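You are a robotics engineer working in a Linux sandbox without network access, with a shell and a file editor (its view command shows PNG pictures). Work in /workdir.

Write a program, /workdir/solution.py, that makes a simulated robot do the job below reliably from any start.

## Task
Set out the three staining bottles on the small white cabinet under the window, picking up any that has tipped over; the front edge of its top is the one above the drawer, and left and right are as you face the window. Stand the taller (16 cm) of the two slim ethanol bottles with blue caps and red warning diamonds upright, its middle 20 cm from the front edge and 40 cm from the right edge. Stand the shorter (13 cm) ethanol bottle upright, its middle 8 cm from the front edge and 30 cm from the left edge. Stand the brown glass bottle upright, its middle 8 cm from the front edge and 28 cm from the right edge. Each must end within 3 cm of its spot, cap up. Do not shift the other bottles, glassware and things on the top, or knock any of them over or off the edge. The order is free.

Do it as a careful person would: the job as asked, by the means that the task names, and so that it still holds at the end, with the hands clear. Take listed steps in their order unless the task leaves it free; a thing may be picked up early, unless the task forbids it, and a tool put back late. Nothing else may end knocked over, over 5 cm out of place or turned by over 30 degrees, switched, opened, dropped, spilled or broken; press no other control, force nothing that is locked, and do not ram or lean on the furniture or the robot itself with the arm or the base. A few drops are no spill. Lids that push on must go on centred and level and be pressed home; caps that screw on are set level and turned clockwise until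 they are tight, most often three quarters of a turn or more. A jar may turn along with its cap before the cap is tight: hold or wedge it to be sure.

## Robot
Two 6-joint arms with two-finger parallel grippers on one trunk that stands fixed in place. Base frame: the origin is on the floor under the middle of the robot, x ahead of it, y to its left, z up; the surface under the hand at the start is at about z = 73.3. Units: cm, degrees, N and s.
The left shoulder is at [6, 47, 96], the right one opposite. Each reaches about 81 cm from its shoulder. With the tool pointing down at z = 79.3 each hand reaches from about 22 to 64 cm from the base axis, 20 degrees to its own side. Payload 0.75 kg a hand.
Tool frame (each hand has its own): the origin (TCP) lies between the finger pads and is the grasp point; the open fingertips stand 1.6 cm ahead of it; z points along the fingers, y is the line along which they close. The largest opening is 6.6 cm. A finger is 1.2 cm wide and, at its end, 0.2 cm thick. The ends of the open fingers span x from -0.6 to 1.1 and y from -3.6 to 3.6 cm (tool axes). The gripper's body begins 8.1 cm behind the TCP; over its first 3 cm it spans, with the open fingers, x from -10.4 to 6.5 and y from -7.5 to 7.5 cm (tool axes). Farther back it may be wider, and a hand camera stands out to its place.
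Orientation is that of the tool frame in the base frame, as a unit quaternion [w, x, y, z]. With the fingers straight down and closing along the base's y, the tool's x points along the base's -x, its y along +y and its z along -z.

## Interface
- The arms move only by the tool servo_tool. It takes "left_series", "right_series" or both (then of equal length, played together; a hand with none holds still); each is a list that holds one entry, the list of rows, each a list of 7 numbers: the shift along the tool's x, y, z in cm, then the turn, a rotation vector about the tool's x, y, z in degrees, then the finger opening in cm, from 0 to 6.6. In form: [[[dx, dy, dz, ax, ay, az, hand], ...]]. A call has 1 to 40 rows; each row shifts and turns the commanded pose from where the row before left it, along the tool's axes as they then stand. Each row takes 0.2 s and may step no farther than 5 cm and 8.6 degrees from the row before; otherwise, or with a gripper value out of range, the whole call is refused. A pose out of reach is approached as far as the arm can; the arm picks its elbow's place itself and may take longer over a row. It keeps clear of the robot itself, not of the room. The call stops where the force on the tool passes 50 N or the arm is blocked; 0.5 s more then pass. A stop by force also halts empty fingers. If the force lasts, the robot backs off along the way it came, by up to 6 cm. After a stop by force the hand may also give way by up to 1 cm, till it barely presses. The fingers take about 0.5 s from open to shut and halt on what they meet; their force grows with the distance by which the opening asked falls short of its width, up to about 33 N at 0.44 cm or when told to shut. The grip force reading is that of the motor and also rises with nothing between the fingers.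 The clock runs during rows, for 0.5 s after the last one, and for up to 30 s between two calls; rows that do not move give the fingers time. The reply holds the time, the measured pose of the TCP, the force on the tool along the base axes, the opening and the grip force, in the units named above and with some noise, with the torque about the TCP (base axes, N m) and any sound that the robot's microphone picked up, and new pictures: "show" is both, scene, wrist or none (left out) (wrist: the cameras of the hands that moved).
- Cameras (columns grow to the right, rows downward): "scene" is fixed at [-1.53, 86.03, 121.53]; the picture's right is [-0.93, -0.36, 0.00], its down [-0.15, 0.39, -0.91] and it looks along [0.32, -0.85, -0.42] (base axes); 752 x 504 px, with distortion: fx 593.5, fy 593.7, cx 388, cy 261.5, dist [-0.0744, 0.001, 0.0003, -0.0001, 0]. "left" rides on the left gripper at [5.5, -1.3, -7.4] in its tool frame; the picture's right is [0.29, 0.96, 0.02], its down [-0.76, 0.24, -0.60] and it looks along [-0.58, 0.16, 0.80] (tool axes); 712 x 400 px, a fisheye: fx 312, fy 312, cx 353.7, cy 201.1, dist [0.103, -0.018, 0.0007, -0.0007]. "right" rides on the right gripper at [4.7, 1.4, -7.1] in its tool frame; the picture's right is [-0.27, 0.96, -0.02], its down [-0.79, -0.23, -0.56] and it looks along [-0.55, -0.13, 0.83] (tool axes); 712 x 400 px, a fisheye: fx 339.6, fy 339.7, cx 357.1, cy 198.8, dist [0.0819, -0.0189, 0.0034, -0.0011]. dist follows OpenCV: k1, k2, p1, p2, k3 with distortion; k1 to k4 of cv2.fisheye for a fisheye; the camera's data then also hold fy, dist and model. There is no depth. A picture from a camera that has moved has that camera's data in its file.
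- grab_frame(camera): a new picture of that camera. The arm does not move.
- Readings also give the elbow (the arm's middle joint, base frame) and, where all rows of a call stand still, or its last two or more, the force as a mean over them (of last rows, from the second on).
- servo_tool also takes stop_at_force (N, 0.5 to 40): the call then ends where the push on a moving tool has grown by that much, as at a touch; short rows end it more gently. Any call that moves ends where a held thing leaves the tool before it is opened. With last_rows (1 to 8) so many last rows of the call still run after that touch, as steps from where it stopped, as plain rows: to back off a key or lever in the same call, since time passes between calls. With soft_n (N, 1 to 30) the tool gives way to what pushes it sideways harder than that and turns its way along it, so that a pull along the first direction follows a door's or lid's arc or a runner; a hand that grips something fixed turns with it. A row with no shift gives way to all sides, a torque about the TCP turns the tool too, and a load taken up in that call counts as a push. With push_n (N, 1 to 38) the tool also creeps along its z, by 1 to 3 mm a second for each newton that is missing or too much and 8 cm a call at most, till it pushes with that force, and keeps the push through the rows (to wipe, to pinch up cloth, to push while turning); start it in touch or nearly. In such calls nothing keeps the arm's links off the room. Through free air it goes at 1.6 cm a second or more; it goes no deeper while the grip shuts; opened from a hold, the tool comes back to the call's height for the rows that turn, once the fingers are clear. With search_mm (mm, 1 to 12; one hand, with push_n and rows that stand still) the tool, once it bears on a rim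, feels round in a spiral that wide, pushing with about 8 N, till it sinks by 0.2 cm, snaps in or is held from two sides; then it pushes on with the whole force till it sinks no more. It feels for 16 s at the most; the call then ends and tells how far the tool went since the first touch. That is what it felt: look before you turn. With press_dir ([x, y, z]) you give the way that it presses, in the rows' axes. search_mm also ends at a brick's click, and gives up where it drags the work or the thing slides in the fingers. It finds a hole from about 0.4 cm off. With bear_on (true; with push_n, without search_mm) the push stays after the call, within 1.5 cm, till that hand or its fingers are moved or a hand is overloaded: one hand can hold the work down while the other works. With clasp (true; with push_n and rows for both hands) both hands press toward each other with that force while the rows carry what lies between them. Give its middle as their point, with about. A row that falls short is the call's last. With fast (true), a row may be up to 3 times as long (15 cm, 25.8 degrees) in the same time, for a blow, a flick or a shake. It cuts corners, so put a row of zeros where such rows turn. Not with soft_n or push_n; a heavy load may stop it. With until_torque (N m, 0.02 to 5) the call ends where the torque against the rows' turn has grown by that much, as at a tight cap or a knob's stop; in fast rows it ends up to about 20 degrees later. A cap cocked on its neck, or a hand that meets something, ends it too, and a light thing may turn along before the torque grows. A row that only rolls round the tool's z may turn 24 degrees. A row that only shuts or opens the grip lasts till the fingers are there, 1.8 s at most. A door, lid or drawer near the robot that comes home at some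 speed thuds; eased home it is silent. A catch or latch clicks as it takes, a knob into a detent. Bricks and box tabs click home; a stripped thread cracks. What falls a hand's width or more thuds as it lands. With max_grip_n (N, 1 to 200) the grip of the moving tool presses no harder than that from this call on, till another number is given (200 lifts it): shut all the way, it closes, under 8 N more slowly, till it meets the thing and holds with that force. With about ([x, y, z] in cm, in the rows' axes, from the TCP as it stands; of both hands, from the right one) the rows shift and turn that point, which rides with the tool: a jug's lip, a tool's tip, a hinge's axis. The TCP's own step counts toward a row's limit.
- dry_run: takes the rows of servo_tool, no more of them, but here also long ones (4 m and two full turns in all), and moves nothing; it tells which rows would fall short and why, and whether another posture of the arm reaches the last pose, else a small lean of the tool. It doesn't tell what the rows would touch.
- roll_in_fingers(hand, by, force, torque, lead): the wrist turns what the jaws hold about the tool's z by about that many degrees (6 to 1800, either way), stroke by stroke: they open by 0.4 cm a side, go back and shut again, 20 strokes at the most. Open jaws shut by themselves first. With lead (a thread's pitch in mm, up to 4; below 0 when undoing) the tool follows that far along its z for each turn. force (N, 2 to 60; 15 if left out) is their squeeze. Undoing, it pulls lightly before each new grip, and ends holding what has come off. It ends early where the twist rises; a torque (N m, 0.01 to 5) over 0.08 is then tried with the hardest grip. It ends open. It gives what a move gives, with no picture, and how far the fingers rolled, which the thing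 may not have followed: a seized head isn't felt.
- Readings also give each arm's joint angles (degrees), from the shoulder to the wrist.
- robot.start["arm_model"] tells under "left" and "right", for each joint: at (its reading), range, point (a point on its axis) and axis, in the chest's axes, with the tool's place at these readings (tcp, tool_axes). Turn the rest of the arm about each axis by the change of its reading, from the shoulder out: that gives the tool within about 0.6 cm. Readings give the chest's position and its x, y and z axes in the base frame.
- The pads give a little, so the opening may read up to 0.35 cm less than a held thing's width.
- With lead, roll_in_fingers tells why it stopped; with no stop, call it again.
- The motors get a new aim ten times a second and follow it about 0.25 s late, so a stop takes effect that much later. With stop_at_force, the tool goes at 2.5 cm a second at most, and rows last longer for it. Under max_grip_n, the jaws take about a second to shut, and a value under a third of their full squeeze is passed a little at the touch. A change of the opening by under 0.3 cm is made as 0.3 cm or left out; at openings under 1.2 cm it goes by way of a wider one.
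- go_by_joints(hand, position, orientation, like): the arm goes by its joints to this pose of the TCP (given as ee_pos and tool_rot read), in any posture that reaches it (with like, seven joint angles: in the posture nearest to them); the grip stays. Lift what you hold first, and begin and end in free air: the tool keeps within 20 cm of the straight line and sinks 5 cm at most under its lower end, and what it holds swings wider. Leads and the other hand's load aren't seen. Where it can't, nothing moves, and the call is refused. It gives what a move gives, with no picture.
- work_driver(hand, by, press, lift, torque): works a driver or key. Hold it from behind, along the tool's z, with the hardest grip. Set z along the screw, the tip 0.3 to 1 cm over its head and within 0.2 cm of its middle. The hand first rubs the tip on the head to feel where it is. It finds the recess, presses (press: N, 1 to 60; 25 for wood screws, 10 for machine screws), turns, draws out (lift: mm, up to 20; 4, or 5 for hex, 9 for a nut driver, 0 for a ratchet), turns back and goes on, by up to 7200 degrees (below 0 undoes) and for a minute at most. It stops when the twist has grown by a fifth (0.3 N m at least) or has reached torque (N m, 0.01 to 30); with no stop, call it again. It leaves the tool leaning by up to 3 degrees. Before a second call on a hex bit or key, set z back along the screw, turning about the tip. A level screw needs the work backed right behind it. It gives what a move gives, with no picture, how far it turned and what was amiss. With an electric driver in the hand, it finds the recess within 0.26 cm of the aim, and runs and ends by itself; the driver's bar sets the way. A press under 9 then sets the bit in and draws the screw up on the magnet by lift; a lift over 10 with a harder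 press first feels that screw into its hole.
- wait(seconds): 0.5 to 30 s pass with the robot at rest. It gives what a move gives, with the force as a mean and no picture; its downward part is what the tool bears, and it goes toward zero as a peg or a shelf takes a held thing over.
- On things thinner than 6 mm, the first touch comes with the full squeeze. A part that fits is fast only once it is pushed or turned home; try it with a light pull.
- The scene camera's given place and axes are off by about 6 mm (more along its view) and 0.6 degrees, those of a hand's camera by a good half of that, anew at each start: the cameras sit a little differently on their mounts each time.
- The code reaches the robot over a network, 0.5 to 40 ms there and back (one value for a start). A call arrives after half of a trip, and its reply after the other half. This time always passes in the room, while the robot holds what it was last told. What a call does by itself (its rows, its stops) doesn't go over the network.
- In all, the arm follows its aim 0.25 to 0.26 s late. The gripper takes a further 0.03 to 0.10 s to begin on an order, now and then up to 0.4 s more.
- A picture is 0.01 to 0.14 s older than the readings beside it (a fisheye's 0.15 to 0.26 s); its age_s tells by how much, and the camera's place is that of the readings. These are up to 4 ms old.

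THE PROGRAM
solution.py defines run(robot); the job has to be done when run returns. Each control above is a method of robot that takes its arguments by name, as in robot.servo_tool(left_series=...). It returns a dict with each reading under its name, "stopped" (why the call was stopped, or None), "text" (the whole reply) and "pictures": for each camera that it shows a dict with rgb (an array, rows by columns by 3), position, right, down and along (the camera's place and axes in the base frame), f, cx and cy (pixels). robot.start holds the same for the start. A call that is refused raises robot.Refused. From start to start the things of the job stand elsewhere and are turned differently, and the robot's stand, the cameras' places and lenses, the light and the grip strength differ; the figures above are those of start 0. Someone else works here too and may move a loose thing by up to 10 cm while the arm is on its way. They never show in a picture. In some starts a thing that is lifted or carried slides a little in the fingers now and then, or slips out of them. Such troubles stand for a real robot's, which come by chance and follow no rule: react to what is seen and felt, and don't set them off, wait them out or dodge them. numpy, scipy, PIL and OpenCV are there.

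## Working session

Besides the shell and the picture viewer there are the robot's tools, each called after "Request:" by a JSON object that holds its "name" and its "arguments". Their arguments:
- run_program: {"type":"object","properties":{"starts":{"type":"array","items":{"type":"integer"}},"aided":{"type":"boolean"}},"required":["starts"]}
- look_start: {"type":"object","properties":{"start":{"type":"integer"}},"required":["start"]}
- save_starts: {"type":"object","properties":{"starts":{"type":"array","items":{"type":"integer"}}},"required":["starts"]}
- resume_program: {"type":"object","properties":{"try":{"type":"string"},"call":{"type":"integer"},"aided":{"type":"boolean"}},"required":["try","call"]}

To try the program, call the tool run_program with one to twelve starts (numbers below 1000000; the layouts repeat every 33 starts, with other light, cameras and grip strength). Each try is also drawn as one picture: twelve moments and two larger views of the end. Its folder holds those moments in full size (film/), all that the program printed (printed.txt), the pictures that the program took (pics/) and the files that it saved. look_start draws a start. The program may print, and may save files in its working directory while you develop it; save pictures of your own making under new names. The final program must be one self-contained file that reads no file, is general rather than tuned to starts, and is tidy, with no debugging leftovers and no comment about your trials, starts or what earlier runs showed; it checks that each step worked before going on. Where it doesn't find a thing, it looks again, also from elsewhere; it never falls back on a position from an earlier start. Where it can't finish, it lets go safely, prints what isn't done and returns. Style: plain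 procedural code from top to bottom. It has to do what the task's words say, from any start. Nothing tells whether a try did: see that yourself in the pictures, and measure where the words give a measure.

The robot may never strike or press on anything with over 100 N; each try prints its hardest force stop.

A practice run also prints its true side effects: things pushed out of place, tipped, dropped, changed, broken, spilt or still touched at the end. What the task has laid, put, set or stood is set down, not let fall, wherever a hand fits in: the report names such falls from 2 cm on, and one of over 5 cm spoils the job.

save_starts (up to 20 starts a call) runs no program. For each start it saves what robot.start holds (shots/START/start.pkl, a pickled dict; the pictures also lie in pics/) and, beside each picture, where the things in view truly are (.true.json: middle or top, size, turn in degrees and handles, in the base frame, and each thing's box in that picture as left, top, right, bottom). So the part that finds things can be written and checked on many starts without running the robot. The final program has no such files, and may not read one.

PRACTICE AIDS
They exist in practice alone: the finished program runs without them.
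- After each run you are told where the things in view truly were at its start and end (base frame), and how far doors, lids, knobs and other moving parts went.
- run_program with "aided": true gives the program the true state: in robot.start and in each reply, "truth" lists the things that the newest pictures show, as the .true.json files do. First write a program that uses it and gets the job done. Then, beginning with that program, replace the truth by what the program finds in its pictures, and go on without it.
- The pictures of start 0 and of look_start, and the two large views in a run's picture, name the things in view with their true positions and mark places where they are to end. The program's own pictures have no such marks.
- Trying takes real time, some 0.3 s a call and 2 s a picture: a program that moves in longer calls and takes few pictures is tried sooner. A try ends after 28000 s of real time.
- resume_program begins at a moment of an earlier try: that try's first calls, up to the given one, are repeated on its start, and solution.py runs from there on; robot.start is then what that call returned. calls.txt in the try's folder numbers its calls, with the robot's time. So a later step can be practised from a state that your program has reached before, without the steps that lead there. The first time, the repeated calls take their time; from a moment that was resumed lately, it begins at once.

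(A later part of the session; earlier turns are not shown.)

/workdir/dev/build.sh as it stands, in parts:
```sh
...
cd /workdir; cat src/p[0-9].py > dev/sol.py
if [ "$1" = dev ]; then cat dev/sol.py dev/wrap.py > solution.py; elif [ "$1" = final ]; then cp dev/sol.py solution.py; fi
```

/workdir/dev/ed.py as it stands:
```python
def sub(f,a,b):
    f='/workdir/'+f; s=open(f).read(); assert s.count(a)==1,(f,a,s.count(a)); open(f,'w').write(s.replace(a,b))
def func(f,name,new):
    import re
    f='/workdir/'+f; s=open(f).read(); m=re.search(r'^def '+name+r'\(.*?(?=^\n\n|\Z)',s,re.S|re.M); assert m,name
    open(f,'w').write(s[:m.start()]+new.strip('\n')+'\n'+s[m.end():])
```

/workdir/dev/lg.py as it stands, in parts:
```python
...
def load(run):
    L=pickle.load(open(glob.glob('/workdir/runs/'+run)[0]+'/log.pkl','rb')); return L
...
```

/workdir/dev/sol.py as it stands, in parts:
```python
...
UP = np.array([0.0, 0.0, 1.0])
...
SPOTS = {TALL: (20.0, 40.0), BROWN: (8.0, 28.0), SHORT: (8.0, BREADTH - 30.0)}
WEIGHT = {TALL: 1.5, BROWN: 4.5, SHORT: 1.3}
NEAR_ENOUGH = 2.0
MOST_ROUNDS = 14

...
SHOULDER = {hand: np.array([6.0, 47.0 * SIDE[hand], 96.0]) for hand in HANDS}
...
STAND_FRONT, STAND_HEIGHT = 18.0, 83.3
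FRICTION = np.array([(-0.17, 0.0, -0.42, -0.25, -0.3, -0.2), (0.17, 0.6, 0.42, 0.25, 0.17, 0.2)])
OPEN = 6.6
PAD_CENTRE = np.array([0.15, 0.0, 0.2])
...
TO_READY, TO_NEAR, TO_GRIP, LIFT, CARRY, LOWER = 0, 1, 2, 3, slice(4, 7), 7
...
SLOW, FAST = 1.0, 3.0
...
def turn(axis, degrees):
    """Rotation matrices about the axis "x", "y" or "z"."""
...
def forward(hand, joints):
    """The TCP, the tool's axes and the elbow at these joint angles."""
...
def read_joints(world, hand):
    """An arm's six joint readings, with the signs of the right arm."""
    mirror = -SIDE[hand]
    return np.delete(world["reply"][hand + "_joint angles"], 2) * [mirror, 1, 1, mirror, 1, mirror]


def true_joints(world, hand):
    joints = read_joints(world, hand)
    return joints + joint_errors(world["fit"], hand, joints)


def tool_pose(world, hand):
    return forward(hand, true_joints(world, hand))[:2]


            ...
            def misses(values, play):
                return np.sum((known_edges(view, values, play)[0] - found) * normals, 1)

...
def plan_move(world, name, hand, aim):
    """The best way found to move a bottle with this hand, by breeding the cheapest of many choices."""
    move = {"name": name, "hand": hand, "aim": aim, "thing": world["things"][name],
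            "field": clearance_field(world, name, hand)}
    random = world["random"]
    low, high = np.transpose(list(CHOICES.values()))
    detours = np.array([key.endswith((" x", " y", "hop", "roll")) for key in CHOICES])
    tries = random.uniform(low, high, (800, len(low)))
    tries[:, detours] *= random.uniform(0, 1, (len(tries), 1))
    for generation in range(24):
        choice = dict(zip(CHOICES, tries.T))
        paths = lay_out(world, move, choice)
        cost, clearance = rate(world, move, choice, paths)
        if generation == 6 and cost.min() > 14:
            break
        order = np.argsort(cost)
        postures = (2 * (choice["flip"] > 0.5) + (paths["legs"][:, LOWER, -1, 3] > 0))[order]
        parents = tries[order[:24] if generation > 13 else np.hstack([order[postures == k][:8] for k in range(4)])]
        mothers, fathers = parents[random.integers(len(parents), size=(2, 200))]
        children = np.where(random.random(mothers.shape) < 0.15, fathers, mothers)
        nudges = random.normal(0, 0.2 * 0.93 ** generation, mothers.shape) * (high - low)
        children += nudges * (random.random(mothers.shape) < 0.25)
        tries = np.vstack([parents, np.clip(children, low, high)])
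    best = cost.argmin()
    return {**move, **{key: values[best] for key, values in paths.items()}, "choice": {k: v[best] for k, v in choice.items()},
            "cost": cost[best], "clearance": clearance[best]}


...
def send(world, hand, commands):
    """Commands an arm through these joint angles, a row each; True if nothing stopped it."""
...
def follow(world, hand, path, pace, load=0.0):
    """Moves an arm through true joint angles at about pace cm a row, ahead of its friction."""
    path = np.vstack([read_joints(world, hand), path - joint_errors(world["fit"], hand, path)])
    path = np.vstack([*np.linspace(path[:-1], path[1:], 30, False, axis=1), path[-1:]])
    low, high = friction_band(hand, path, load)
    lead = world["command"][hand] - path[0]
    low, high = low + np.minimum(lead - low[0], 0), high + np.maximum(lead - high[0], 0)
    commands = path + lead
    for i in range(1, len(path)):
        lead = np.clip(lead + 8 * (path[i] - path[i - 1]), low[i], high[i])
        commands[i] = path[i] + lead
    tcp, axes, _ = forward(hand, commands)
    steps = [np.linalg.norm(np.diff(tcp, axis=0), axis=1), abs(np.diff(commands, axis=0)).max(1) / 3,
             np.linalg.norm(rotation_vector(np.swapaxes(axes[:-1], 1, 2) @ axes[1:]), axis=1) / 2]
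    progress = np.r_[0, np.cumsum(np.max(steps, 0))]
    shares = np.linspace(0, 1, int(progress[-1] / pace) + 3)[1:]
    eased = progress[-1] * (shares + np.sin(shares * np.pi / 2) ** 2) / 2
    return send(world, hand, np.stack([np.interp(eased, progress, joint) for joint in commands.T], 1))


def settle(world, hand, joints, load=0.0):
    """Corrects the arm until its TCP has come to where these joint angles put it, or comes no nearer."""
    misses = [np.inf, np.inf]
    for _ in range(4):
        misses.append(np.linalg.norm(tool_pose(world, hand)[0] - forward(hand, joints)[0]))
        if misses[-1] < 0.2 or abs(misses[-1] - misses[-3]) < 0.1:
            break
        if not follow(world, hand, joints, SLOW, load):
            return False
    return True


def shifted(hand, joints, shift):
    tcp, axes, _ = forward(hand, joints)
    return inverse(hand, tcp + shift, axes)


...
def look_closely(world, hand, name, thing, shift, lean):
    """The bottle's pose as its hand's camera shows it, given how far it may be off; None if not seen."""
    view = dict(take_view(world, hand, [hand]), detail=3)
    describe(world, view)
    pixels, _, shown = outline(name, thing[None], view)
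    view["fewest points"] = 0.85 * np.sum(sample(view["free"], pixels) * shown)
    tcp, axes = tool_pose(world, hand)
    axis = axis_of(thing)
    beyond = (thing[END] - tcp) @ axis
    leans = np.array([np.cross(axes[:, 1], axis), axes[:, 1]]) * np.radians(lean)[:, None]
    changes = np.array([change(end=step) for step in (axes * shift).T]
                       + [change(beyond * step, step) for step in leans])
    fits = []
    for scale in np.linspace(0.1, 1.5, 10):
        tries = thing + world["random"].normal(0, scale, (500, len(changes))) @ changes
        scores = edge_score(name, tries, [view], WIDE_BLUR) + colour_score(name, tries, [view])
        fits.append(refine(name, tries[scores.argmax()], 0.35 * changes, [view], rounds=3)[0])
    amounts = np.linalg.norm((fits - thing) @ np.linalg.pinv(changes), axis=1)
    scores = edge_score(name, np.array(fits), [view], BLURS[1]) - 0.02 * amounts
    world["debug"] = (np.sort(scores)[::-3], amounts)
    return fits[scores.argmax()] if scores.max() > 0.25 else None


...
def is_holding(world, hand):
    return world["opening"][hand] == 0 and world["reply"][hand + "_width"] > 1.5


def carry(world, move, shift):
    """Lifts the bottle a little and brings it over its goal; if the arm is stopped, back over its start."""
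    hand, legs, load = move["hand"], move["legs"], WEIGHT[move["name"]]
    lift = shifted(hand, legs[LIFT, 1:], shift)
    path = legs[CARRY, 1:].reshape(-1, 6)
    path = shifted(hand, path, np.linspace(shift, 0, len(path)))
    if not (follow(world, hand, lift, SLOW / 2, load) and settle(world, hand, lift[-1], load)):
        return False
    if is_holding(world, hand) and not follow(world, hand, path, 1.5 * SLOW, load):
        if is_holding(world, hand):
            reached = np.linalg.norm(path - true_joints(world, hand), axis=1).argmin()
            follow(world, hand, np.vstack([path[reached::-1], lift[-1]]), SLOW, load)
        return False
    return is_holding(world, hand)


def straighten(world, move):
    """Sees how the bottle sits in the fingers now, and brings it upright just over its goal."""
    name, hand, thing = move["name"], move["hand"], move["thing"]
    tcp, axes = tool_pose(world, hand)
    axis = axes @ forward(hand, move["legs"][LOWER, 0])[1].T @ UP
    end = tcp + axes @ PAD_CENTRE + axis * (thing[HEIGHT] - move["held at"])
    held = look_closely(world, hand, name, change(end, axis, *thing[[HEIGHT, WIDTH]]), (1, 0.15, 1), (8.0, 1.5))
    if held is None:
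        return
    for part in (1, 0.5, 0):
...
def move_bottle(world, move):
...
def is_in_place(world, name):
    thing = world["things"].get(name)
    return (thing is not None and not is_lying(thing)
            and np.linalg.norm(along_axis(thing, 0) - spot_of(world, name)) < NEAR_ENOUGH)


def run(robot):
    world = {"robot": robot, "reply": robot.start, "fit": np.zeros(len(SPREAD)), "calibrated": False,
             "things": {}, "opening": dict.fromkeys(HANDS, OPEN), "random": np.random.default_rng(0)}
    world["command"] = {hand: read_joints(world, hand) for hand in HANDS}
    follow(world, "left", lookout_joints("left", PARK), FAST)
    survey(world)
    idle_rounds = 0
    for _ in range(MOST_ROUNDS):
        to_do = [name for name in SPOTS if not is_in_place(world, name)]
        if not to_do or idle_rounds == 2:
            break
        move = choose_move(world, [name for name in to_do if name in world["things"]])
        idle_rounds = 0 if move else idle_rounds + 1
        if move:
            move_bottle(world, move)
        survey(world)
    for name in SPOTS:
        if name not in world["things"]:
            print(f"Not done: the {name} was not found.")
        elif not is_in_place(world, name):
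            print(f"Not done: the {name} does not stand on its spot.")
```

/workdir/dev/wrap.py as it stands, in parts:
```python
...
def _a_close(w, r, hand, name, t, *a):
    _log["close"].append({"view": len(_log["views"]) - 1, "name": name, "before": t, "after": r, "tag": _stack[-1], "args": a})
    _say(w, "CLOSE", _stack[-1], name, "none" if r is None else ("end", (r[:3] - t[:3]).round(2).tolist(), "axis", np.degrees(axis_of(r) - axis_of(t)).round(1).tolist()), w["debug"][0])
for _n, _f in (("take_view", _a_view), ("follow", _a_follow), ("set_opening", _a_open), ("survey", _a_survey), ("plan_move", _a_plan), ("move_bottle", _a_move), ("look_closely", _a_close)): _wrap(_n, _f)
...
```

Request:
{"name": "resume_program", "arguments": {"try": "014_start88", "call": 116}}

```text
start 88: the program ran to its end; ended at 219 s after 26 calls; force stops 0; side effects: amber s1 is still touched; picture: runs/015_start88/film.png
truly, at the start (base frame, cm): ethanol bottle middle [45.4, -19.6, 83.8], turned -89.0 degrees; window cabinet top top [59.8, 4.8, 73.7], turned -89.0 degrees; ethanol bottle middle [46.1, 19.6, 80.5], turned 143.0 degrees; reagent bottle middle [65.3, -13.4, 81.5], turned 37.0 degrees; conical flask middle [55.1, 24.3, 82.9], turned -45.0 degrees; powder jar cap middle [41.7, -20.2, 74.6], turned -39.0 degrees; conical flask middle [46.0, 34.4, 81.0], turned -89.0 degrees; powder jar middle [73.5, 16.1, 81.9], turned -104.0 degrees
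truly, at the end (base frame, cm): ethanol bottle middle [54.2, 4.6, 82.0], turned -105.0 degrees; window cabinet top top [59.8, 4.8, 73.7], turned -89.0 degrees; ethanol bottle middle [46.1, 19.6, 80.5], turned 143.0 degrees; reagent bottle middle [59.0, -13.8, 84.7], turned 14.0 degrees; powder jar cap middle [41.7, -20.2, 74.6], turned -38.0 degrees; glass beaker middle [77.0, -26.7, 80.1], turned -132.0 degrees; media bottle middle [76.2, 2.6, 82.7], turned -41.0 degrees; conical flask middle [46.0, 34.4, 81.0], turned -89.0 degrees; powder jar middle [73.5, 16.1, 81.9], turned -104.0 degrees; conical flask middle [55.1, 24.3, 82.9], turned -45.0 degrees; window cabinet drawer middle [50.1, 4.5, 58.0], slid to 0.0 (shut 0.0, open 38.0)
truly, parts that move: window cabinet drawer slides from 0 (shut) to 380 (open) mm: 0 at the start, 0 to 0 on the way, 0 at the end
start lever 67.5 z 88.90 q [53.3 69.6 43.5] lead [0.1 0.1 0.3] F [-10.8 -10.6   4. ] 
preload lever 67.8 z 89.23 q [53.4 68.6 43.3] lead [-3.1  0.3  0.2] F [ -4.   -2.6 -10.1] 
elbow lever 68.7 z 90.84 q [53.4 64.9 42.2] lead [-3.1 -0.   0.1] F [ -3.   -2.3 -11.4] 
  try lever 68.8 z 90.92 q [53.4 64.7 42.2] lead [-3.2  0.2  0.1] F [  7.9   7.4 -12.8] 
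  try lever 68.7 z 90.83 q [53.4 64.7 42.1] lead [-3.6  0.2  0.2] F [  7.6   7.2 -15.8] 
  try lever 68.8 z 90.88 q [53.4 64.7 42.1] lead [-4.   0.2  0.2] F [ 14.4  11.9 -16.4] 
  try lever 68.7 z 90.85 q [53.4 64.7 42.1] lead [-4.4  0.2  0.2] F [  9.    7.2 -18.6] 
  try lever 68.8 z 90.91 q [53.4 64.7 42.1] lead [-4.8  0.2  0.2] F [ 15.1  12.9 -20. ] 
swing lever 66.9 z 90.98 q [53.4 64.4 48.8] lead [-3.  -0.4  0.6] F [  5.1   3.3 -13.1] 
  try lever 66.9 z 90.96 q [53.4 64.3 48.8] lead [-3.2 -0.3  0.6] F [  0.2  -1.8 -13. ] 
  try lever 66.9 z 90.94 q [53.4 64.3 48.8] lead [-3.6 -0.3  0.6] F [  5.7   5.1 -16.1] 
  try lever 66.9 z 91.06 q [53.5 64.1 48.8] lead [-4.1 -0.1  0.6] F [  6.3   5.4 -15.4] 
  try lever 66.9 z 91.07 q [53.5 64.1 48.8] lead [-4.5 -0.1  0.6] F [ 10.4   7.7 -17.5] 
  try lever 66.9 z 91.09 q [53.5 64.1 48.8] lead [-4.9 -0.1  0.6] F [ 20.7  19.4 -20.5] 
swing lever 64.8 z 91.41 q [53.5 63.5 56.2] lead [-3.  -0.1  0.3] F [ -2.   -3.7 -11.1] 
  try lever 64.8 z 91.46 q [53.4 63.4 56.2] lead [-3.1  0.   0.3] F [  8.4   8.2 -12.3] 
  try lever 64.8 z 91.39 q [53.5 63.4 56.2] lead [-3.6  0.   0.3] F [  4.    2.7 -13.7] 
  try lever 64.8 z 91.49 q [53.5 63.2 56.3] lead [-4.   0.2  0.2] F [  3.6   2.2 -15. ] 
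  try lever 64.8 z 91.61 q [53.5 63.2 56.3] lead [-4.4  0.2  0.2] F [ 22.2  21.6 -18.5] 
  try lever 64.9 z 91.60 q [53.5 63.1 56.3] lead [-4.8  0.3  0.2] F [ 11.5  10.4 -19.3] 
swing lever 62.7 z 91.84 q [53.5 62.5 63.2] lead [-3.  -0.1  0.6] F [  2.8   0.5 -12.1] 
  try lever 62.6 z 91.84 q [53.5 62.5 63.3] lead [-3.2 -0.1  0.5] F [ 10.1  10.2 -14.1] 
  try lever 62.6 z 91.84 q [53.5 62.5 63.3] lead [-3.6 -0.1  0.5] F [ 14.5  13.  -14.2] 
  try lever 62.6 z 91.81 q [53.5 62.5 63.4] lead [-4.  -0.1  0.4] F [ 17.9  17.4 -17.2] 
  try lever 62.5 z 91.77 q [53.5 62.5 63.4] lead [-4.4 -0.1  0.4] F [ 10.6  11.5 -17.2] 
  try lever 62.6 z 92.05 q [53.5 62.  63.6] lead [-4.8  0.4  0.2] F [  6.3   7.  -18.2] 
swing lever 60.1 z 92.19 q [53.4 61.9 70.7] lead [-2.9 -0.6  0.6] F [  0.1  -1.5 -11.3]
```

```bash
cd /workdir; cd dev; OMP_NUM_THREADS=1 python - <<'EOF'
from lg import *
L=load('014_start88')
m=L['moves'][1]; fit=L['surveys'][1]['fit']
open('probe_data.py','w').write("\nLEGS=np.array(%s)\nFIT=np.array(%s)\n"%(m['legs'].round(3).tolist(),fit.round(4).tolist()))
print(m['legs'][S.CARRY][:,::4]); print(S.forward('right',m['legs'][S.CARRY][:,::4])[0])
EOF
cat > probe_lift.py <<'EOF'


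def run(robot):
    np.set_printoptions(precision=1, suppress=True, linewidth=200)
    h = "right"
    world = {"robot": robot, "reply": robot.start, "opening": {h: 0.0}, "fit": FIT,
             "command": {h: np.array([41.21490226742426, 47.80559844845845, 70.54550871334952, -107.07977463585206, 42.821760068740765, 124.39588876069432])}}
    def show(tag):
        q = read_joints(world, h); tcp, axes, el = forward(h, q); u = turn("z", q[0])[:, 0]
        print(tag, "lever %.1f" % ((tcp - SHOULDER[h]) @ u), "z %.2f" % world["reply"][h + "_ee_pos"][2], "q", q[[1, 2, 4]], "lead", (world["command"][h] - q)[[1, 2, 4]], "F", np.array(world["reply"][h + "_wrist_force"]), (world["reply"]["stopped"] or "")[30:60])
    show("start")
    path = LEGS[CARRY, 1:].reshape(-1, 6)
    for k in range(0, 24, 2):
        off = tool_pose(world, h)[0] - forward(h, path[k - 1] if k else LEGS[LIFT, -1])[0]
        c = world["command"][h].copy(); c[1] = max(c[1], read_joints(world, h)[1] - 3.6)
        send(world, h, [c])
        follow(world, h, shifted(h, path[k:k + 2], min(off[2] + 0.3, 0) * UP), SLOW, 4.5); show("slide %d" % k)
        if k % 6 == 4: robot.grab_frame(camera="scene")
EOF
cat sol.py probe_data.py probe_lift.py > ../solution.py
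```

```text
[[[  40.64   50.77   70.38 -104.87   42.16  121.65]
  [  43.38   48.38   75.41 -105.33   45.18  124.43]
  [  46.25   46.36   79.69 -105.06   48.15  126.54]]

 [[  46.25   46.36   79.69 -105.06   48.15  126.54]
  [  50.96   44.45   83.64 -101.23   54.24  127.39]
  [  55.84   43.17   86.28  -96.87   60.15  127.92]]

 [[  55.84   43.17   86.28  -96.87   60.15  127.92]
  [  61.56   41.52   89.71  -92.96   65.67  129.39]
  [  67.49   40.62   91.59  -88.47   71.12  130.36]]]
[[[ 65.4  -13.11  90.12]
  [ 62.73 -12.22  90.07]
  [ 60.05 -11.33  90.02]]

 [[ 60.05 -11.33  90.02]
  [ 56.17 -10.4   90.02]
  [ 52.28  -9.48  90.02]]

 [[ 52.28  -9.48  90.02]
  [ 47.59  -8.43  90.02]
  [ 42.9   -7.38  90.02]]]
```

Request:
{"name": "resume_program", "arguments": {"try": "014_start88", "call": 117}}

```text
start 88: the program ran to its end; ended at 216 s after 28 calls; force stops 0; side effects: amber s1 is still touched; picture: runs/016_start88/film.png
truly, at the start (base frame, cm): ethanol bottle middle [45.4, -19.6, 83.8], turned -89.0 degrees; window cabinet top top [59.8, 4.8, 73.7], turned -89.0 degrees; ethanol bottle middle [46.1, 19.6, 80.5], turned 143.0 degrees; reagent bottle middle [65.3, -13.4, 81.5], turned 37.0 degrees; conical flask middle [55.1, 24.3, 82.9], turned -45.0 degrees; powder jar cap middle [41.7, -20.2, 74.6], turned -39.0 degrees; conical flask middle [46.0, 34.4, 81.0], turned -89.0 degrees; powder jar middle [73.5, 16.1, 81.9], turned -104.0 degrees
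truly, at the end (base frame, cm): ethanol bottle middle [54.2, 4.6, 82.0], turned -105.0 degrees; window cabinet top top [59.8, 4.8, 73.7], turned -89.0 degrees; ethanol bottle middle [46.1, 19.6, 80.5], turned 143.0 degrees; reagent bottle middle [42.5, -7.6, 82.4], turned 29.0 degrees; powder jar cap middle [41.7, -20.2, 74.6], turned -38.0 degrees; conical flask middle [46.0, 34.4, 81.0], turned -89.0 degrees; window cabinet drawer middle [50.1, 4.5, 58.0], slid to 0.0 (shut 0.0, open 38.0); conical flask middle [55.1, 24.3, 82.9], turned -45.0 degrees; media bottle middle [76.2, 2.6, 82.7], turned -41.0 degrees; powder jar middle [73.5, 16.1, 81.9], turned -104.0 degrees; glass beaker middle [77.0, -26.7, 80.1], turned -132.0 degrees
truly, parts that move: window cabinet drawer slides from 0 (shut) to 380 (open) mm: 0 at the start, 0 to 0 on the way, 0 at the end
start lever 67.1 z 88.91 q [52.3 70.2 43.1] lead [-4.5  0.3 -0.3] F [ 24.6  21.3 -21.8] 
slide 0 lever 66.1 z 88.94 q [51.5 72.7 45.1] lead [-3.6  0.5  0.5] F [ 20.2  17.3 -16.8] 
slide 2 lever 65.2 z 88.92 q [50.6 75.  46.9] lead [-3.7  0.6  0.4] F [ 19.4  17.1 -17.9] 
slide 4 lever 64.2 z 88.92 q [49.3 77.4 48.2] lead [-3.6  0.5  0.5] F [ 17.   15.8 -16.2] 
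slide 6 lever 63.2 z 89.09 q [48.3 79.3 49.8] lead [-3.6  0.7  0.5] F [ 16.   15.2 -16.8] 
slide 8 lever 61.6 z 89.13 q [47.2 81.6 52.8] lead [-3.5  0.7  0.6] F [ 14.7  14.7 -16.9] 
slide 10 lever 60.0 z 89.16 q [46.  83.9 55.8] lead [-3.3  0.2  0.6] F [ 14.9  15.1 -16.1] 
slide 12 lever 58.5 z 89.45 q [45.4 84.8 59.1] lead [-3.3  0.5  0.3] F [ 13.   14.5 -15.4] 
slide 14 lever 57.1 z 89.57 q [44.6 86.1 61.6] lead [-3.3  0.5  0.3] F [ 10.8  14.4 -16.1] 
slide 16 lever 55.5 z 89.59 q [43.7 87.9 64.2] lead [-3.3  0.6  0.4] F [ 10.9  15.8 -16.5] 
slide 18 lever 53.7 z 89.63 q [42.8 89.9 67. ] lead [-3.2  0.3  0.4] F [  9.4  16.5 -16.8] 
slide 20 lever 52.2 z 89.90 q [42.2 90.8 70. ] lead [-2.9  0.3  0.2] F [  7.7  11.3 -14.2] 
slide 22 lever 50.9 z 89.92 q [41.7 91.5 72.2] lead [-2.9  0.4  0.5] F [  8.3  17.8 -16. ]
```

```bash
cd /workdir; cat dev/ed.py; cat src/p2.py src/p3.py
```

```text
def sub(f,a,b):
    f='/workdir/'+f; s=open(f).read(); assert s.count(a)==1,(f,a,s.count(a)); open(f,'w').write(s.replace(a,b))
def func(f,name,new):
    import re
    f='/workdir/'+f; s=open(f).read(); m=re.search(r'^def '+name+r'\(.*?(?=^\n\n|\Z)',s,re.S|re.M); assert m,name
    open(f,'w').write(s[:m.start()]+new.strip('\n')+'\n'+s[m.end():])
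# ----------------------------------------------------------------------------------- cameras

def project(picture, pose, points):
    """Pixels of points, for a camera at pose = (position, axes)."""
    x, y, z = np.moveaxis((points - pose[0]) @ pose[1], -1, 0)
    k = picture["dist"]
    if picture["model"] == "fisheye":
        radius = np.hypot(x, y) + 1e-9
        angle = np.arctan2(radius, z)
        a2 = np.minimum(angle, 1.5) ** 2
        scale = angle * (1 + a2 * (k[0] + a2 * (k[1] + a2 * (k[2] + a2 * k[3])))) / radius
        x, y = x * scale, y * scale
    else:
        x, y = x / np.maximum(z, 1), y / np.maximum(z, 1)
        r2 = np.minimum(x * x + y * y, 1.5)
        scale = 1 + r2 * (k[0] + r2 * (k[1] + r2 * k[4]))
        x, y = (x * scale + 2 * k[2] * x * y + k[3] * (r2 + 2 * x * x),
                y * scale + k[2] * (r2 + 2 * y * y) + 2 * k[3] * x * y)
    pixels = np.stack([x * picture["f"] + picture["cx"], y * picture["fy"] + picture["cy"]], -1)
    return np.clip(pixels, -5000, 5000)


def packed(image):
    """A map of small values as whole thousandths, to save memory."""
    return (1000 * image).astype(np.int16)


def sample(image, pixels):
    """The image's values at a two-dimensional array of pixels; 0 outside of it."""
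    values = cv2.remap(image, np.ascontiguousarray(pixels, np.float32), None, cv2.INTER_LINEAR)
    return values / 1000 if image.dtype == np.int16 else values


def view_poses(view, fit, play):
    """The corrected poses of a view's camera and of the tool that it rides on."""
    name, mount = view["camera"], fit[PARTS[view["camera"]]]
    position, axes = view["mount"]
    position, axes = position + axes @ mount[:3], axes @ rotation(mount[3:6])
    if name == "scene":
        return (position, axes), None
    tcp, tool, _ = forward(name, view["joints"] + joint_errors(fit, name, view["joints"]) + play)
    return (tcp + tool @ position, tool @ axes), (tcp, tool)


def free_pixels(world, view, margin):
    """1 where the picture shows the room and not the robot."""
    picture = view["picture"]
    pose, tool = view_poses(view, world["fit"], view["play"])
    robot = np.zeros(picture["rgb"].shape[:2], np.uint8)
    for hand, (joints, opening) in view["arms"].items():
        if hand == view["camera"]:
            steps = np.linspace(FINGER_SECTIONS[:-1], FINGER_SECTIONS[1:], 3, False, axis=1)
            sections = np.vstack([*steps, FINGER_SECTIONS[-1:]])
            for side in (1, -1):
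                corners = np.array([[(x, side * (opening / 2 + y), s[0]) for x in s[1:3] for y in s[3:]]
                                    for s in sections])
                pixels = project(picture, pose, tool[0] + corners @ tool[1].T).astype(np.int32)
                for pair in zip(pixels[:-1], pixels[1:]):
                    cv2.fillConvexPoly(robot, cv2.convexHull(np.vstack(pair)), 1)
        else:
            centres, radii = arm_balls(hand, joints, opening)
            upper_arm = np.linspace(SHOULDER[hand], centres[-1], 10)
            centres = np.vstack([centres, upper_arm, SHOULDER[hand], SHOULDER[hand] - 9 * UP])
            radii = np.r_[radii, [3.0] * 10, 6.0, 9.0] + 0.5
            depths = (centres - pose[0]) @ pose[1][:, 2]
            sizes = picture["f"] * radii / np.linalg.norm(centres - pose[0], axis=1)
            for pixel, size in zip(project(picture, pose, centres[depths > 3]), sizes[depths > 3]):
                cv2.circle(robot, (int(pixel[0]), int(pixel[1])), int(1.15 * size), 1, -1)
    free = 1 - cv2.dilate(robot, np.ones((2 * margin + 1, 2 * margin + 1), np.uint8))
    if picture["model"] == "fisheye":
        rows, columns = np.indices(free.shape)
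        free[np.hypot(columns - picture["cx"], rows - picture["cy"]) > 1.15 * picture["f"]] = 0
    return free.astype(np.float32)


def take_view(world, camera, arms_in_front=HANDS):
    """A new picture of the robot at rest, with what is needed to place its camera."""
    world["reply"] = world["robot"].wait(seconds=0.5)
    picture = world["robot"].grab_frame(camera=camera)["pictures"][camera]
    position = np.array(picture["position"], float)
    axes = rotation(rotation_vector(np.array([picture[k] for k in ("right", "down", "along")]).T))
    view = {"camera": camera, "picture": picture, "mount": (position, axes), "play": np.zeros(6),
            "arms": {hand: (read_joints(world, hand), world["reply"][hand + "_width"]) for hand in arms_in_front},
            "white": cv2.GaussianBlur(picture["rgb"].min(2).astype(np.float32), (0, 0), 0.9),
            "detail": 1, "fewest points": 0}
    if camera != "scene":
        view["joints"] = read_joints(world, camera)
        tcp, tool, _ = forward(camera, view["joints"])
        view["mount"] = (tool.T @ (position - tcp), tool.T @ axes)
    view["pose"] = view_poses(view, world["fit"], view["play"])[0]
    view["free"] = free_pixels(world, view, 4 if world["calibrated"] else 18)
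    return view


def top_outline(inset=0.0):
    """Points round the top, counter-clockwise, as distances from its edges, and their tangents."""
    corners = inset + np.array([(0, 0), (1, 0), (1, 1), (0, 1), (0, 0)]) * (TOP_SIZE - 2 * inset)
    sides = [np.linspace(a, b, count)[1:-1]
             for a, b, count in zip(corners[:-1], corners[1:], (40, 64, 40, 64))]
    return np.vstack(sides), unit(np.vstack([np.gradient(side, axis=0) for side in sides]))


def known_edges(view, fit, play, ahead=0.0):
    """Pixels along the top's edges and the fingertips, with the bright side on their left."""
    pose, tool = view_poses(view, fit, play)
    places, tangents = top_outline()
    points = on_top(fit, *(places + ahead * tangents).T)
    if tool:
        ends = FINGER_EDGES + [0, view["arms"][view["camera"]][1] / 2, 0]
        ends = np.vstack([ends[:, ::-1], ends * [1, -1, 1]])
        shares = np.linspace(0.15, 0.85, 6)[:, None, None] + ahead / 4
        tips = (ends[:, 0] + shares * (ends[:, 1] - ends[:, 0])).reshape(-1, 3)
        points = np.vstack([points, tool[0] + tips @ tool[1].T])
    return project(view["picture"], pose, points), points


def top_colour(view, fit, image):
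    """The value that the bare top has in an image of this view."""
    grid = np.meshgrid(np.arange(3, TOP_SIZE[0] - 2), np.arange(3, TOP_SIZE[1] - 2))
    pixels = project(view["picture"], view["pose"], on_top(fit, *grid))
    seen = sample(view["free"], pixels) > 0.99
    if seen.sum() < 30:
        return np.maximum(np.percentile(image, 75, axis=(0, 1)), 1)
    white = sample(view["white"], pixels)[seen]
    return np.maximum(np.median(sample(image, pixels)[seen][white >= np.percentile(white, 30)], 0), 1)


def measure_edges(view, fit, span):
    """Seeks each known edge within span pixels: where the top's white first ends."""
    pixels, points = known_edges(view, fit, view["play"])
    tangents = unit(known_edges(view, fit, view["play"], 0.1)[0] - pixels)
    normals = tangents @ [[0, 1], [-1, 0]]
    steps = np.arange(-span - 4, span + 5)
    lines = pixels[:, None] + steps[:, None] * normals[:, None]
    white = sample(view["white"], lines) / top_colour(view, fit, view["white"])
    white = np.minimum.accumulate(white, 1)
    count = len(top_outline()[0])
    usable = np.vstack([sample(view["free"], lines[:count]),
                        sample(np.ones_like(view["free"]), lines)[count:]]) > 0.99
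    eye = view["pose"][0]
    over_stand = eye[0] + (points[:, 0] - eye[0]) * (eye[2] - STAND_HEIGHT) / (eye[2] - fit[2])
    usable[:count] &= over_stand[:count, None] > STAND_FRONT
    if view["camera"] != "scene" and view["arms"][view["camera"]][1] < OPEN - 0.2:
        usable[count:] = False
    fall = white[:, 3:-5] - white[:, 5:-3]
    valid = usable[:, :-8] & usable[:, 8:] & (white[:, :-8] > 0.6) & (white[:, :-8] - white[:, 8:] > 0.1)
    valid[count:] &= white[count:, 8:] < 0.45
    best = np.argmax(fall * valid * np.exp(-(steps[4:-4] / span) ** 2), 1)
    rows, inner = np.arange(len(best)), np.clip(best, 1, 2 * span - 1)
    before, peak, after = (fall[rows, inner + k] for k in (-1, 0, 1))
    found = valid[rows, inner] & (peak > 0.05) & (peak >= before) & (peak >= after)
    shift = inner - span + 0.5 * (after - before) / np.maximum(2 * peak - before - after, 1e-6)
    return pixels + np.where(found, shift, 0)[:, None] * normals, normals * found[:, None]


def register(world, views, spans):
    """Updates the cabinet's place and the robot's errors from the known edges in new views."""
    before, fit = world["fit"], world["fit"].copy()
    for span in spans:
        information = world["information"].copy()
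        gradient = information @ (fit - before)
        plays = []
        for view in views:
            found, normals = measure_edges(view, fit, span)

            def misses(values, play):
                return np.sum((known_edges(view, values, play)[0] - found) * normals, 1)

            miss = misses(fit, view["play"])
            weight = 0.5 / np.sqrt(1 + (4 * miss / span) ** 2) / max(1, span / 8)
            slopes = np.zeros((len(miss), len(fit)))
            for i in np.r_[PARTS["top"], PARTS[view["camera"]]]:
                slopes[:, i] = weight * (misses(fit + np.eye(len(fit))[i] / 100, view["play"]) - miss) * 100
            by_play = np.zeros((len(miss), 6))
            if view["camera"] != "scene":
                by_play = slopes[:, PARTS[view["camera"]][6:12]]
            solve = np.linalg.inv(by_play.T @ by_play + np.diag(JOINT_PLAY ** -2))
            pull = by_play.T @ (weight * miss) + view["play"] / JOINT_PLAY ** 2
            coupling = by_play.T @ slopes
            information += slopes.T @ slopes - coupling.T @ solve @ coupling
            gradient += slopes.T @ (weight * miss) - coupling.T @ solve @ pull
            plays.append((solve @ pull, solve @ coupling))
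            view["edge hits"] = np.sum(normals.any(1) & (abs(miss) < 1.5))
        step = -np.linalg.solve(information, gradient)
        fit += step
        world["fit"] = fit
        for view, (own, coupled) in zip(views, plays):
            view["play"] = view["play"] - own - coupled @ step
            view["pose"] = view_poses(view, fit, view["play"])[0]
            view["free"] = free_pixels(world, view, max(3, span // 2))
    world["information"] = information


def find_cabinet(world, views):
    """A first place for the top: the rectangle that is white inside and darker all round."""
    xs, ys = np.arange(0.0, 121), np.arange(-90.0, 91)
    plane = np.stack([*np.meshgrid(xs, ys), np.full((len(ys), len(xs)), TOP_HEIGHT)], -1)
    total, count = 0, 1e-3
    for view in views:
        pixels = project(view["picture"], view["pose"], plane)
        seen, white = sample(view["free"], pixels), sample(view["white"], pixels)
        if seen.sum() > 100:
            total = total + seen * np.minimum(white / max(np.percentile(white[seen > 0], 90), 1), 1)
            count = count + seen
    white = (total / count).astype(np.float32)
    centres = np.stack(np.meshgrid(np.arange(38.0, 76), np.arange(-30.0, 31)), -1).reshape(-1, 1, 2)
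    best = (-np.inf, None)
    for yaw in np.arange(-24, 25, 1.5):
        inner, outer = ((top_outline(inset)[0] - TOP_SIZE / 2) @ turn("z", yaw)[:2, :2].T
                        + centres - [xs[0], ys[0]] for inset in (2.5, -2.5))
        contrast = np.mean(sample(white, inner) - sample(white, outer), 1)
        if contrast.max() > best[0]:
            best = (contrast.max(), [*centres[contrast.argmax(), 0], TOP_HEIGHT, yaw])
    world["fit"] = np.zeros(len(SPREAD))
    world["fit"][PARTS["top"]] = best[1]
    world["information"] = np.diag(SPREAD ** -2)
    register(world, views, (30, 24, 18, 12, 8, 5, 4))
    world["calibrated"] = np.median([view["edge hits"] for view in views]) > 50
    world["information"][PARTS["top"], PARTS["top"]] += 1e6
    world["white"] = {}


# ------------------------------------------------------------------------------------ things

def axis_of(things):
    return unit(things[..., AXIS])


def along_axis(things, share):
    """The point of the axis at this share of the height."""
    return things[..., END] + ((share - 1) * things[..., HEIGHT])[..., None] * axis_of(things)


def is_lying(thing):
    return axis_of(thing)[2] < 0.7


def radius_at(name, shares):
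    return np.interp(shares, *np.transpose(KINDS[name]["profile"]))


def distance_to(name, thing, points):
    """How far the points lie outside of a thing."""
    shares = (np.arange(12) + 0.5) / 12
    offsets = points - along_axis(thing, 0)
    axial = (offsets @ axis_of(thing))[..., None]
    radial = np.linalg.norm(offsets - axial * axis_of(thing), axis=-1, keepdims=True)
    outward = radial - radius_at(name, shares) * thing[WIDTH]
    lengthwise = abs(axial - shares * thing[HEIGHT]) - thing[HEIGHT] / 24
    return np.where(lengthwise > 0, np.sqrt(np.maximum(outward, 0) ** 2 + lengthwise ** 2), outward).min(-1)


def describe(world, view):
    """Adds maps of the marks' colours, and of sharp edges with their doubled direction."""
    rgb = view["picture"]["rgb"].astype(np.float32)
    rgb /= world["white"].setdefault(view["camera"], top_colour(view, world["fit"], rgb))
    red, green, blue = cv2.split(cv2.GaussianBlur(rgb, (0, 0), 1.0))
    total = red + green + blue + 0.25
    shades = {"label": np.minimum(blue - red, 2 * (blue - green)) / total / 0.08,
              "red": (red - np.maximum(green, blue)) / total / 0.12,
              "yellow": (np.minimum(red, green) - blue) / total / 0.05,
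              "teal": np.minimum(green - red, 4 * green - 3 * blue - red) / total / 0.06,
              "dark": (0.7 - green) / 0.16,
              "light": (green - abs(blue - red)) / 0.25}
    shades["blue"] = 1.7 * cv2.dilate(shades["label"], np.ones((5, 5)))
    view["colours"] = {name: packed(np.clip(shade - 1, 0, 1)) for name, shade in shades.items()}
    smooth = cv2.GaussianBlur(np.sqrt(rgb + 0.1), (0, 0), 0.8)
    smooth = 0.5 * smooth + 0.5 * smooth.mean(2, keepdims=True)
    dx, dy = (cv2.Scharr(smooth, -1, *order, scale=1 / 32) for order in ((1, 0), (0, 1)))
    doubled = np.dstack([np.mean(dx * dx - dy * dy, 2), np.mean(2 * dx * dy, 2)])
    strength = np.sqrt(np.linalg.norm(doubled, axis=2))
    ridge = np.maximum(strength - 0.8 * cv2.GaussianBlur(strength, (0, 0), 2.5), 0)
    scale = cv2.dilate(ridge, np.ones((3, 3))) + 1.5 * np.median(strength) + 0.001
    edges = unit(doubled) * (ridge / scale * view["free"])[..., None]
    view["edges"] = {blur: packed(cv2.GaussianBlur(edges, (0, 0), blur) * np.hypot(1, blur))
                     for blur in (WIDE_BLUR, *BLURS)}


def facing_axes(things, eye):
    """Each thing's foot, its axes with x toward the eye and z along it, and the eye's place in them.

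    The axes are scaled by the thing's diameter and height."""
    foot, axis = along_axis(things, 0), axis_of(things)
    side = unit(np.cross(axis, eye - foot))
    axes = np.stack([np.cross(side, axis), side, axis], 1)
    size = things[:, [WIDTH, WIDTH, HEIGHT]]
    return foot[:, None], axes * size[..., None], np.sum(axes * (eye - foot)[:, None], 2) / size


def around(height, radius, angle):
    return np.stack(np.broadcast_arrays(radius * np.cos(angle), radius * np.sin(angle), height), -1)


def outline(name, things, view):
    """Pixels along the things' sides and rims, the outlines' directions there, and which show."""
    foot, axes, eye = facing_axes(things, view["pose"][0])
    away, _, above = eye.T[..., None]
    profile = np.array(KINDS[name]["profile"])
    rises = np.diff(np.vstack([(0, 0), profile, (1, 0)]), axis=0)
    heights = np.repeat(np.linspace(0, 1, view["detail"] * int(KINDS[name]["size"][0]) + 2)[1:-1], 2)
    radii = radius_at(name, heights)
    up, out = rises[np.searchsorted(profile[:, 0], heights)].T
    cosines = (radii + out / up * (above - heights)) / away
    angles = np.arccos(np.clip(cosines, -1, 1)) * (-1) ** np.arange(len(heights))
    parts = [(around(heights, radii, angles), around(1, out / up, angles), abs(cosines) < 1)]
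    angles = np.linspace(0, 2 * np.pi, 7 + 7 * view["detail"], endpoint=False)
    angles = np.tile(angles.astype(np.float32), (len(things), 1))
    for height in KINDS[name].get("rings", []):
        radius = radius_at(name, height)
        parts.append((around(height, radius, angles), around(0, 1, angles + np.pi / 2),
                      away * np.cos(angles) > radius + 0.15 * abs(above - height)))
    for (height, radius), below, beyond in zip(profile, rises[:-1], rises[1:]):
        if below[0] * beyond[1] < below[1] * beyond[0]:
            low, high = (up * (away * np.cos(angles) - radius) > out * (above - height)
                         for up, out in (below, beyond))
            parts.append((around(height, radius, angles), around(0, 1, angles + np.pi / 2),
                          low | high if height == 1 else low != high))
    points, tangents, shown = (np.concatenate(part, 1) for part in zip(*parts))
    if name in SPOTS:
        way = np.clip((points[..., 2] - profile[1, 0]) / np.maximum(points[..., 2] - above, 1e-6), 0, 1)
        past_shoulder = points + way[..., None] * (eye[:, None] - points)
        shown &= (way == 0) | (way == 1) | (np.linalg.norm(past_shoulder[..., :2], axis=2) > 0.49)
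        shown &= (away > 0.75) | (above > 1)
    pixels, ahead = (project(view["picture"], view["pose"], foot + local @ axes)
                     for local in (points, points + 0.002 * tangents))
    return pixels, unit(ahead - pixels), shown


def edge_score(name, things, views, blur):
    """How well edges in the pictures follow each thing's outline, from about 0 to 1."""
    total, count = 0, 0
    for view in views:
        pixels, tangents, shown = outline(name, things, view)
        seen = sample(view["free"], pixels) * shown
        edges, x, y = sample(view["edges"][blur], pixels), tangents[..., 0], tangents[..., 1]
        match = edges[..., 0] * (y * y - x * x) - edges[..., 1] * 2 * x * y
        total += np.sum(seen * np.clip(match, -0.3, 1.2), 1)
        count += 0.85 * np.maximum(seen.sum(1), view["fewest points"]) + 0.085 * seen.shape[1]
    return total / count


def colour_score(name, things, views):
    """How well each thing's marks have their colours; a label may face away, so it only adds."""
    totals = {mark[0]: np.zeros((2, len(things))) for mark in KINDS[name]["marks"]}
    if not totals:
        return np.zeros(len(things))
    for view in views:
        foot, axes, _ = facing_axes(things, view["pose"][0])
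        for colour, height, radius in KINDS[name]["marks"]:
            points = foot + around(height, radius, np.array([-0.8, 0, 0.8])) @ axes
            pixels = project(view["picture"], view["pose"], points)
            seen = sample(view["free"], pixels)
            totals[colour] += np.mean([seen * sample(view["colours"][colour], pixels), 0.9 * seen + 0.1], 2)
    shares = {colour: np.tanh(4 * found / seen) for colour, (found, seen) in totals.items()}
    return (0.3 + 0.1 * shares.pop("label", 0)) * np.prod(list(shares.values()), 0)


def change(end=(0, 0, 0), axis=(0, 0, 0), height=0, width=0):
    return np.array([*end, *axis, height, width], float)


def freedoms(name, thing):
    """The ways in which a guess at a resting thing may be wrong: its place, heading and size."""
    height, width = thing[[HEIGHT, WIDTH]] * (0.04 if KINDS[name]["marks"] else 0.015)
    longer = change(end=UP * height * (not is_lying(thing)), height=height)
    wider = change(end=UP * width / 2 * is_lying(thing), width=width)
    sizes = [longer + wider, wider / 4] if name in (TALL, SHORT) else [longer, wider]
    shifts = [change(end=shift) for shift in np.diag([0.8, 0.8, 0.06])]
    return np.array(shifts + [change(axis=0.09 * np.cross(UP, axis_of(thing)))] + sizes)


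def refine(name, thing, changes, views, blurs=BLURS, rounds=4):
    """The thing, changed to fit the pictures best, and its score."""
    random = np.random.default_rng(0)
    mean, spread = np.zeros(len(changes)), np.eye(len(changes))
    for blur in np.repeat(blurs, rounds):
        tries = random.multivariate_normal(mean, spread, 60 * rounds)
        things = thing + tries @ changes
        off_size = np.maximum(abs(things[:, HEIGHT] / KINDS[name]["size"][0] - 1) - 0.09, 0)
        scores = edge_score(name, things, views, blur) - 0.002 * np.sum(tries ** 2, 1) - 4 * off_size
        if blur == blurs[0]:
            scores += colour_score(name, things, views)
        best = tries[np.argsort(-scores)[:len(tries) // 8]]
        mean, spread = best.mean(0), 0.75 * np.cov(best.T) + 0.25 * spread
    things = thing + mean[None] @ changes
    return things[0], (edge_score(name, things, views, blurs[-1]) + colour_score(name, things, views))[0]


def guesses(world, name, views):
    """The likeliest places of a thing, standing and lying, beside the things already found."""
    (height, width), marks = KINDS[name]["size"], KINDS[name]["marks"]
    grid = np.meshgrid(*(np.arange(0.5, size, 0.9) for size in TOP_SIZE))
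    places = on_top(world["fit"], *grid).reshape(-1, 3)
    for other, thing in world["things"].items():
        if other == "lid":
            places[distance_to(other, thing, places) < 1, 2] = thing[END][2]
        else:
            places = places[distance_to(other, thing, places) > (0.5 if name in SPOTS else width / 2 - 1)]
    places = np.pad(places, ((0, 0), (0, 5)))
    standing = np.vstack([places + scale * change(UP * height, UP, height, width)
                          for scale in ((0.94, 1, 1.06) if marks else (1,))])
    groups = [standing[np.argsort(-colour_score(name, standing, views))[:400 if marks else None]]]
    if name in SPOTS:
        places[:, 2] = top_height(world) + width / 2
        votes = np.zeros(len(places))
        for view in views:
            pixels = project(view["picture"], view["pose"], places[None, :, END])
            votes += sample(view["colours"][marks[0][0]], pixels)[0] * sample(view["free"], pixels)[0]
        places = places[np.argsort(-votes)[:150]]
        for to_end in (0, 0.45 * height):
            groups.append(np.vstack([places + change(to_end * heading, heading, height, width)
                                     for heading in turn("z", np.arange(0, 360, 9))[..., 0]]))
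    found = []
    for things in groups:
        scores = np.hstack([edge_score(name, part, views, BLURS[0]) + colour_score(name, part, views)
                            for part in np.array_split(things, 1 + len(things) // 400)])
        middles = along_axis(things, 0.5)
        for _ in range(3 if marks else 4):
            best = scores.argmax()
            if scores[best] > (0.2 if marks else 0):
                found.append(things[best])
                scores[np.linalg.norm(middles - middles[best], axis=1) < 2.5] = -1
    return found


def overlap(things):
    """Whether any two of these things, the lid aside, take up the same place."""
    solid = [(name, thing) for name, thing in things.items() if name != "lid"]
    return any(distance_to(*first, along_axis(second[1], np.linspace(0.1, 0.7, 5))).min() < 0.5
               for first, second in itertools.permutations(solid, 2))


def find_things(world, views):
    """Finds the things on the top; each takes its pixels out of the search for the rest."""
    world["things"] = {}
    views = [dict(view, free=view["free"].copy()) for view in views]
    for names in LOOK_ALIKES:
        choices = [(0, {})]
        for name in names:
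            fits = [refine(name, guess, freedoms(name, guess), views, rounds=2)
                    for guess in guesses(world, name, views)]
            choices += [(total + score, {**chosen, name: thing}) for total, chosen in choices
                        for thing, score in fits if score > (0.35 if KINDS[name]["marks"] else 0.07)]
        choices.sort(key=lambda choice: -choice[0])
        chosen = next(chosen for _, chosen in choices if not chosen or not overlap({**world["things"], **chosen}))
        for name, thing in chosen.items():
            if name in SPOTS:
                thing = refine(name, thing, freedoms(name, thing), views)[0]
            world["things"][name] = thing
            for view in views:
                pixels, _, shown = outline(name, thing[None], view)
                hull = cv2.convexHull(pixels[shown].astype(np.int32))
                cv2.fillConvexPoly(view["free"], hull, 0)
                cv2.polylines(view["free"], [hull], True, 0, 5)
```

```bash
cd /workdir/dev; python - <<'EOF'
from ed import *
sub('src/p1.py','''FRICTION = np.array([(-0.17, 0.0, -0.42, -0.25, -0.3, -0.2), (0.17, 0.6, 0.42, 0.25, 0.17, 0.2)])
''','''# How far a command must lead each joint to move it, either way, and the lead at which the
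# shoulder has no more strength to give.
FRICTION = np.array([(-0.17, 0.0, -0.42, -0.25, -0.3, -0.2), (0.17, 0.6, 0.42, 0.25, 0.17, 0.2)])
MOST_LEAD = 3.7
''')
sub('src/p5.py','''    lead = world["command"][hand] - path[0]
''','''    lead = np.maximum(world["command"][hand] - path[0], -MOST_LEAD)
''')
sub('src/p5.py','''        if misses[-1] < 0.2 or abs(misses[-1] - misses[-3]) < 0.1:
''','''        straining = read_joints(world, hand)[1] - world["command"][hand][1] > MOST_LEAD
        if straining or misses[-1] < 0.2 or abs(misses[-1] - misses[-3]) < 0.1:
''')
func('src/p5.py','carry','''
def carry(world, move, shift):
    """Lifts the bottle a little and brings it over its goal; if the arm is stopped, back over its start.

    Far out the shoulder may be too weak for the heavy bottle, which then glides inward till it comes free."""
    hand, legs, load = move["hand"], move["legs"], WEIGHT[move["name"]]
    path = np.vstack([legs[LIFT, -1], *legs[CARRY, 1:]])
    path = shifted(hand, path, np.linspace(shift, 0, len(path)))
    if follow(world, hand, shifted(hand, legs[LIFT, 1:], shift), SLOW / 2, load):
        settle(world, hand, path[0], load)
    rest = path
    while len(rest) > 4 and is_holding(world, hand):
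        sag = forward(hand, rest[0])[0][2] - tool_pose(world, hand)[0][2]
        if sag < 1.1:
            break
        if not follow(world, hand, shifted(hand, rest[1:4], (0.5 - sag) * UP), SLOW, load):
            return False
        rest = rest[3:]
    if is_holding(world, hand) and not follow(world, hand, rest[1:], 1.5 * SLOW, load):
        if is_holding(world, hand):
            reached = np.linalg.norm(path - true_joints(world, hand), axis=1).argmin()
            follow(world, hand, path[reached::-1], SLOW, load)
        return False
    return is_holding(world, hand)
''')
sub('src/p5.py','''    idle_rounds = 0
    for _ in range(MOST_ROUNDS):
        to_do = [name for name in SPOTS if not is_in_place(world, name)]
        if not to_do or idle_rounds == 2:
            break
''','''    attempts, idle_rounds = dict.fromkeys(SPOTS, 0), 0
    for _ in range(MOST_ROUNDS):
        to_do = [name for name in SPOTS if not is_in_place(world, name)]
        if not to_do or idle_rounds == 2:
            break
        to_do.sort(key=lambda name: attempts[name] // ATTEMPTS_IN_A_ROW)
''')
sub('src/p5.py','''        if move:
            move_bottle(world, move)
''','''        if move:
            attempts[move["name"]] += 1
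            move_bottle(world, move)
''')
sub('src/p1.py','MOST_ROUNDS = 14','MOST_ROUNDS, ATTEMPTS_IN_A_ROW = 14, 3')
sub('src/p5.py','''    world["debug"] = (np.sort(scores)[::-3], amounts)
''','')
sub('src/p4.py',''' "choice": {k: v[best] for k, v in choice.items()},
''','''
''')
sub('dev/wrap.py',''', w["debug"][0])''',''')''')
EOF
./build.sh dev; python -m pyflakes sol.py 2>&1 | head; awk 'length>110' sol.py; python -c "import ast;ast.parse(open('../solution.py').read())"; cat sumr.py
```

```text
python3.13: No module named pyflakes
            "arms": {hand: (read_joints(world, hand), world["reply"][hand + "_width"]) for hand in arms_in_front},
        chosen = next(chosen for _, chosen in choices if not chosen or not overlap({**world["things"], **chosen}))
            field[near] = np.minimum(field[near], distance_to(other, thing, grid[near]) - KINDS[other]["margin"])
            + 0.15 * (choice["hop"] + choice["first hop"] + choice["second hop"]) + 0.005 * abs(choice["roll"])
        parents = tries[order[:24] if generation > 13 else np.hstack([order[postures == k][:8] for k in range(4)])]
                if move["clearance"] > 0.2 and (aim == "spot" or is_lying(thing) or move["offset"] < away - 6):
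    return all(edge_score(name, thing[None], now, BLURS[1]) > 0.4 * edge_score(name, thing[None], before, BLURS[1]) - 0.03
    held = look_closely(world, hand, name, change(end, axis, *thing[[HEIGHT, WIDTH]]), (1, 0.15, 1), (8.0, 1.5))
from lg import *
import re
for r in sorted(glob.glob('../runs/'+sys.argv[1]+'*')):
    L=load(os.path.basename(r)); o=[]
    for i,c in enumerate(L['calls']):
        h=c['hand']; e=S.forward(h,c['true'])[0]-S.forward(h,c['aim'])[0]
        if np.linalg.norm(e)>(.8 if 'look' not in c['tag'] else 1.5) or c['reply']['stopped']: o.append('%.0f %s %s%s'%(c['reply']['clock'],c['tag'][-9:],e.round(1).tolist(),' STOP '+c['reply']['stopped'][30:70] if c['reply']['stopped'] else ''))
    for k,c in enumerate(L['close']):
        t=L['views'][c['view']]['reply']['clock']
        if c['after'] is None: o.append('%.0f close%d %s %s NONE'%(t,k,c['tag'][:4],c['name'][:5])); continue
        d=c['after'][:3]-c['before'][:3]; a=np.degrees(np.arccos(min(1,S.axis_of(c['after'])@S.axis_of(c['before']))))
        if np.linalg.norm(d)>.8 or a>5: o.append('%.0f close%d %s %s %s %.0fdeg'%(t,k,c['tag'][:4],c['name'][:5],d.round(1).tolist(),a))
    for k,(a,b) in enumerate(zip(L['surveys'],L['surveys'][1:])):
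        for n in S.KINDS:
            if n not in a['things']: o.append('s%d no %s'%(k,n))
            elif n in b['things'] and not (k<len(L['moves']) and L['moves'][k]['name']==n):
                d=np.linalg.norm(S.along_axis(a['things'][n],.5)-S.along_axis(b['things'][n],.5))
                if d>.45: o.append('s%d>%d %s %.1f'%(k,k+1,n[:11],d))
    T=open(r+'/trace.txt').read()
    o+=[' '.join(l.split()) for l in T.split('\n') if re.search(r'-> \w+ (False|None)',l)]
    print(os.path.basename(r),'settles',T.count('/settle'),'views',len(L['views']),' | '.join(o))
```

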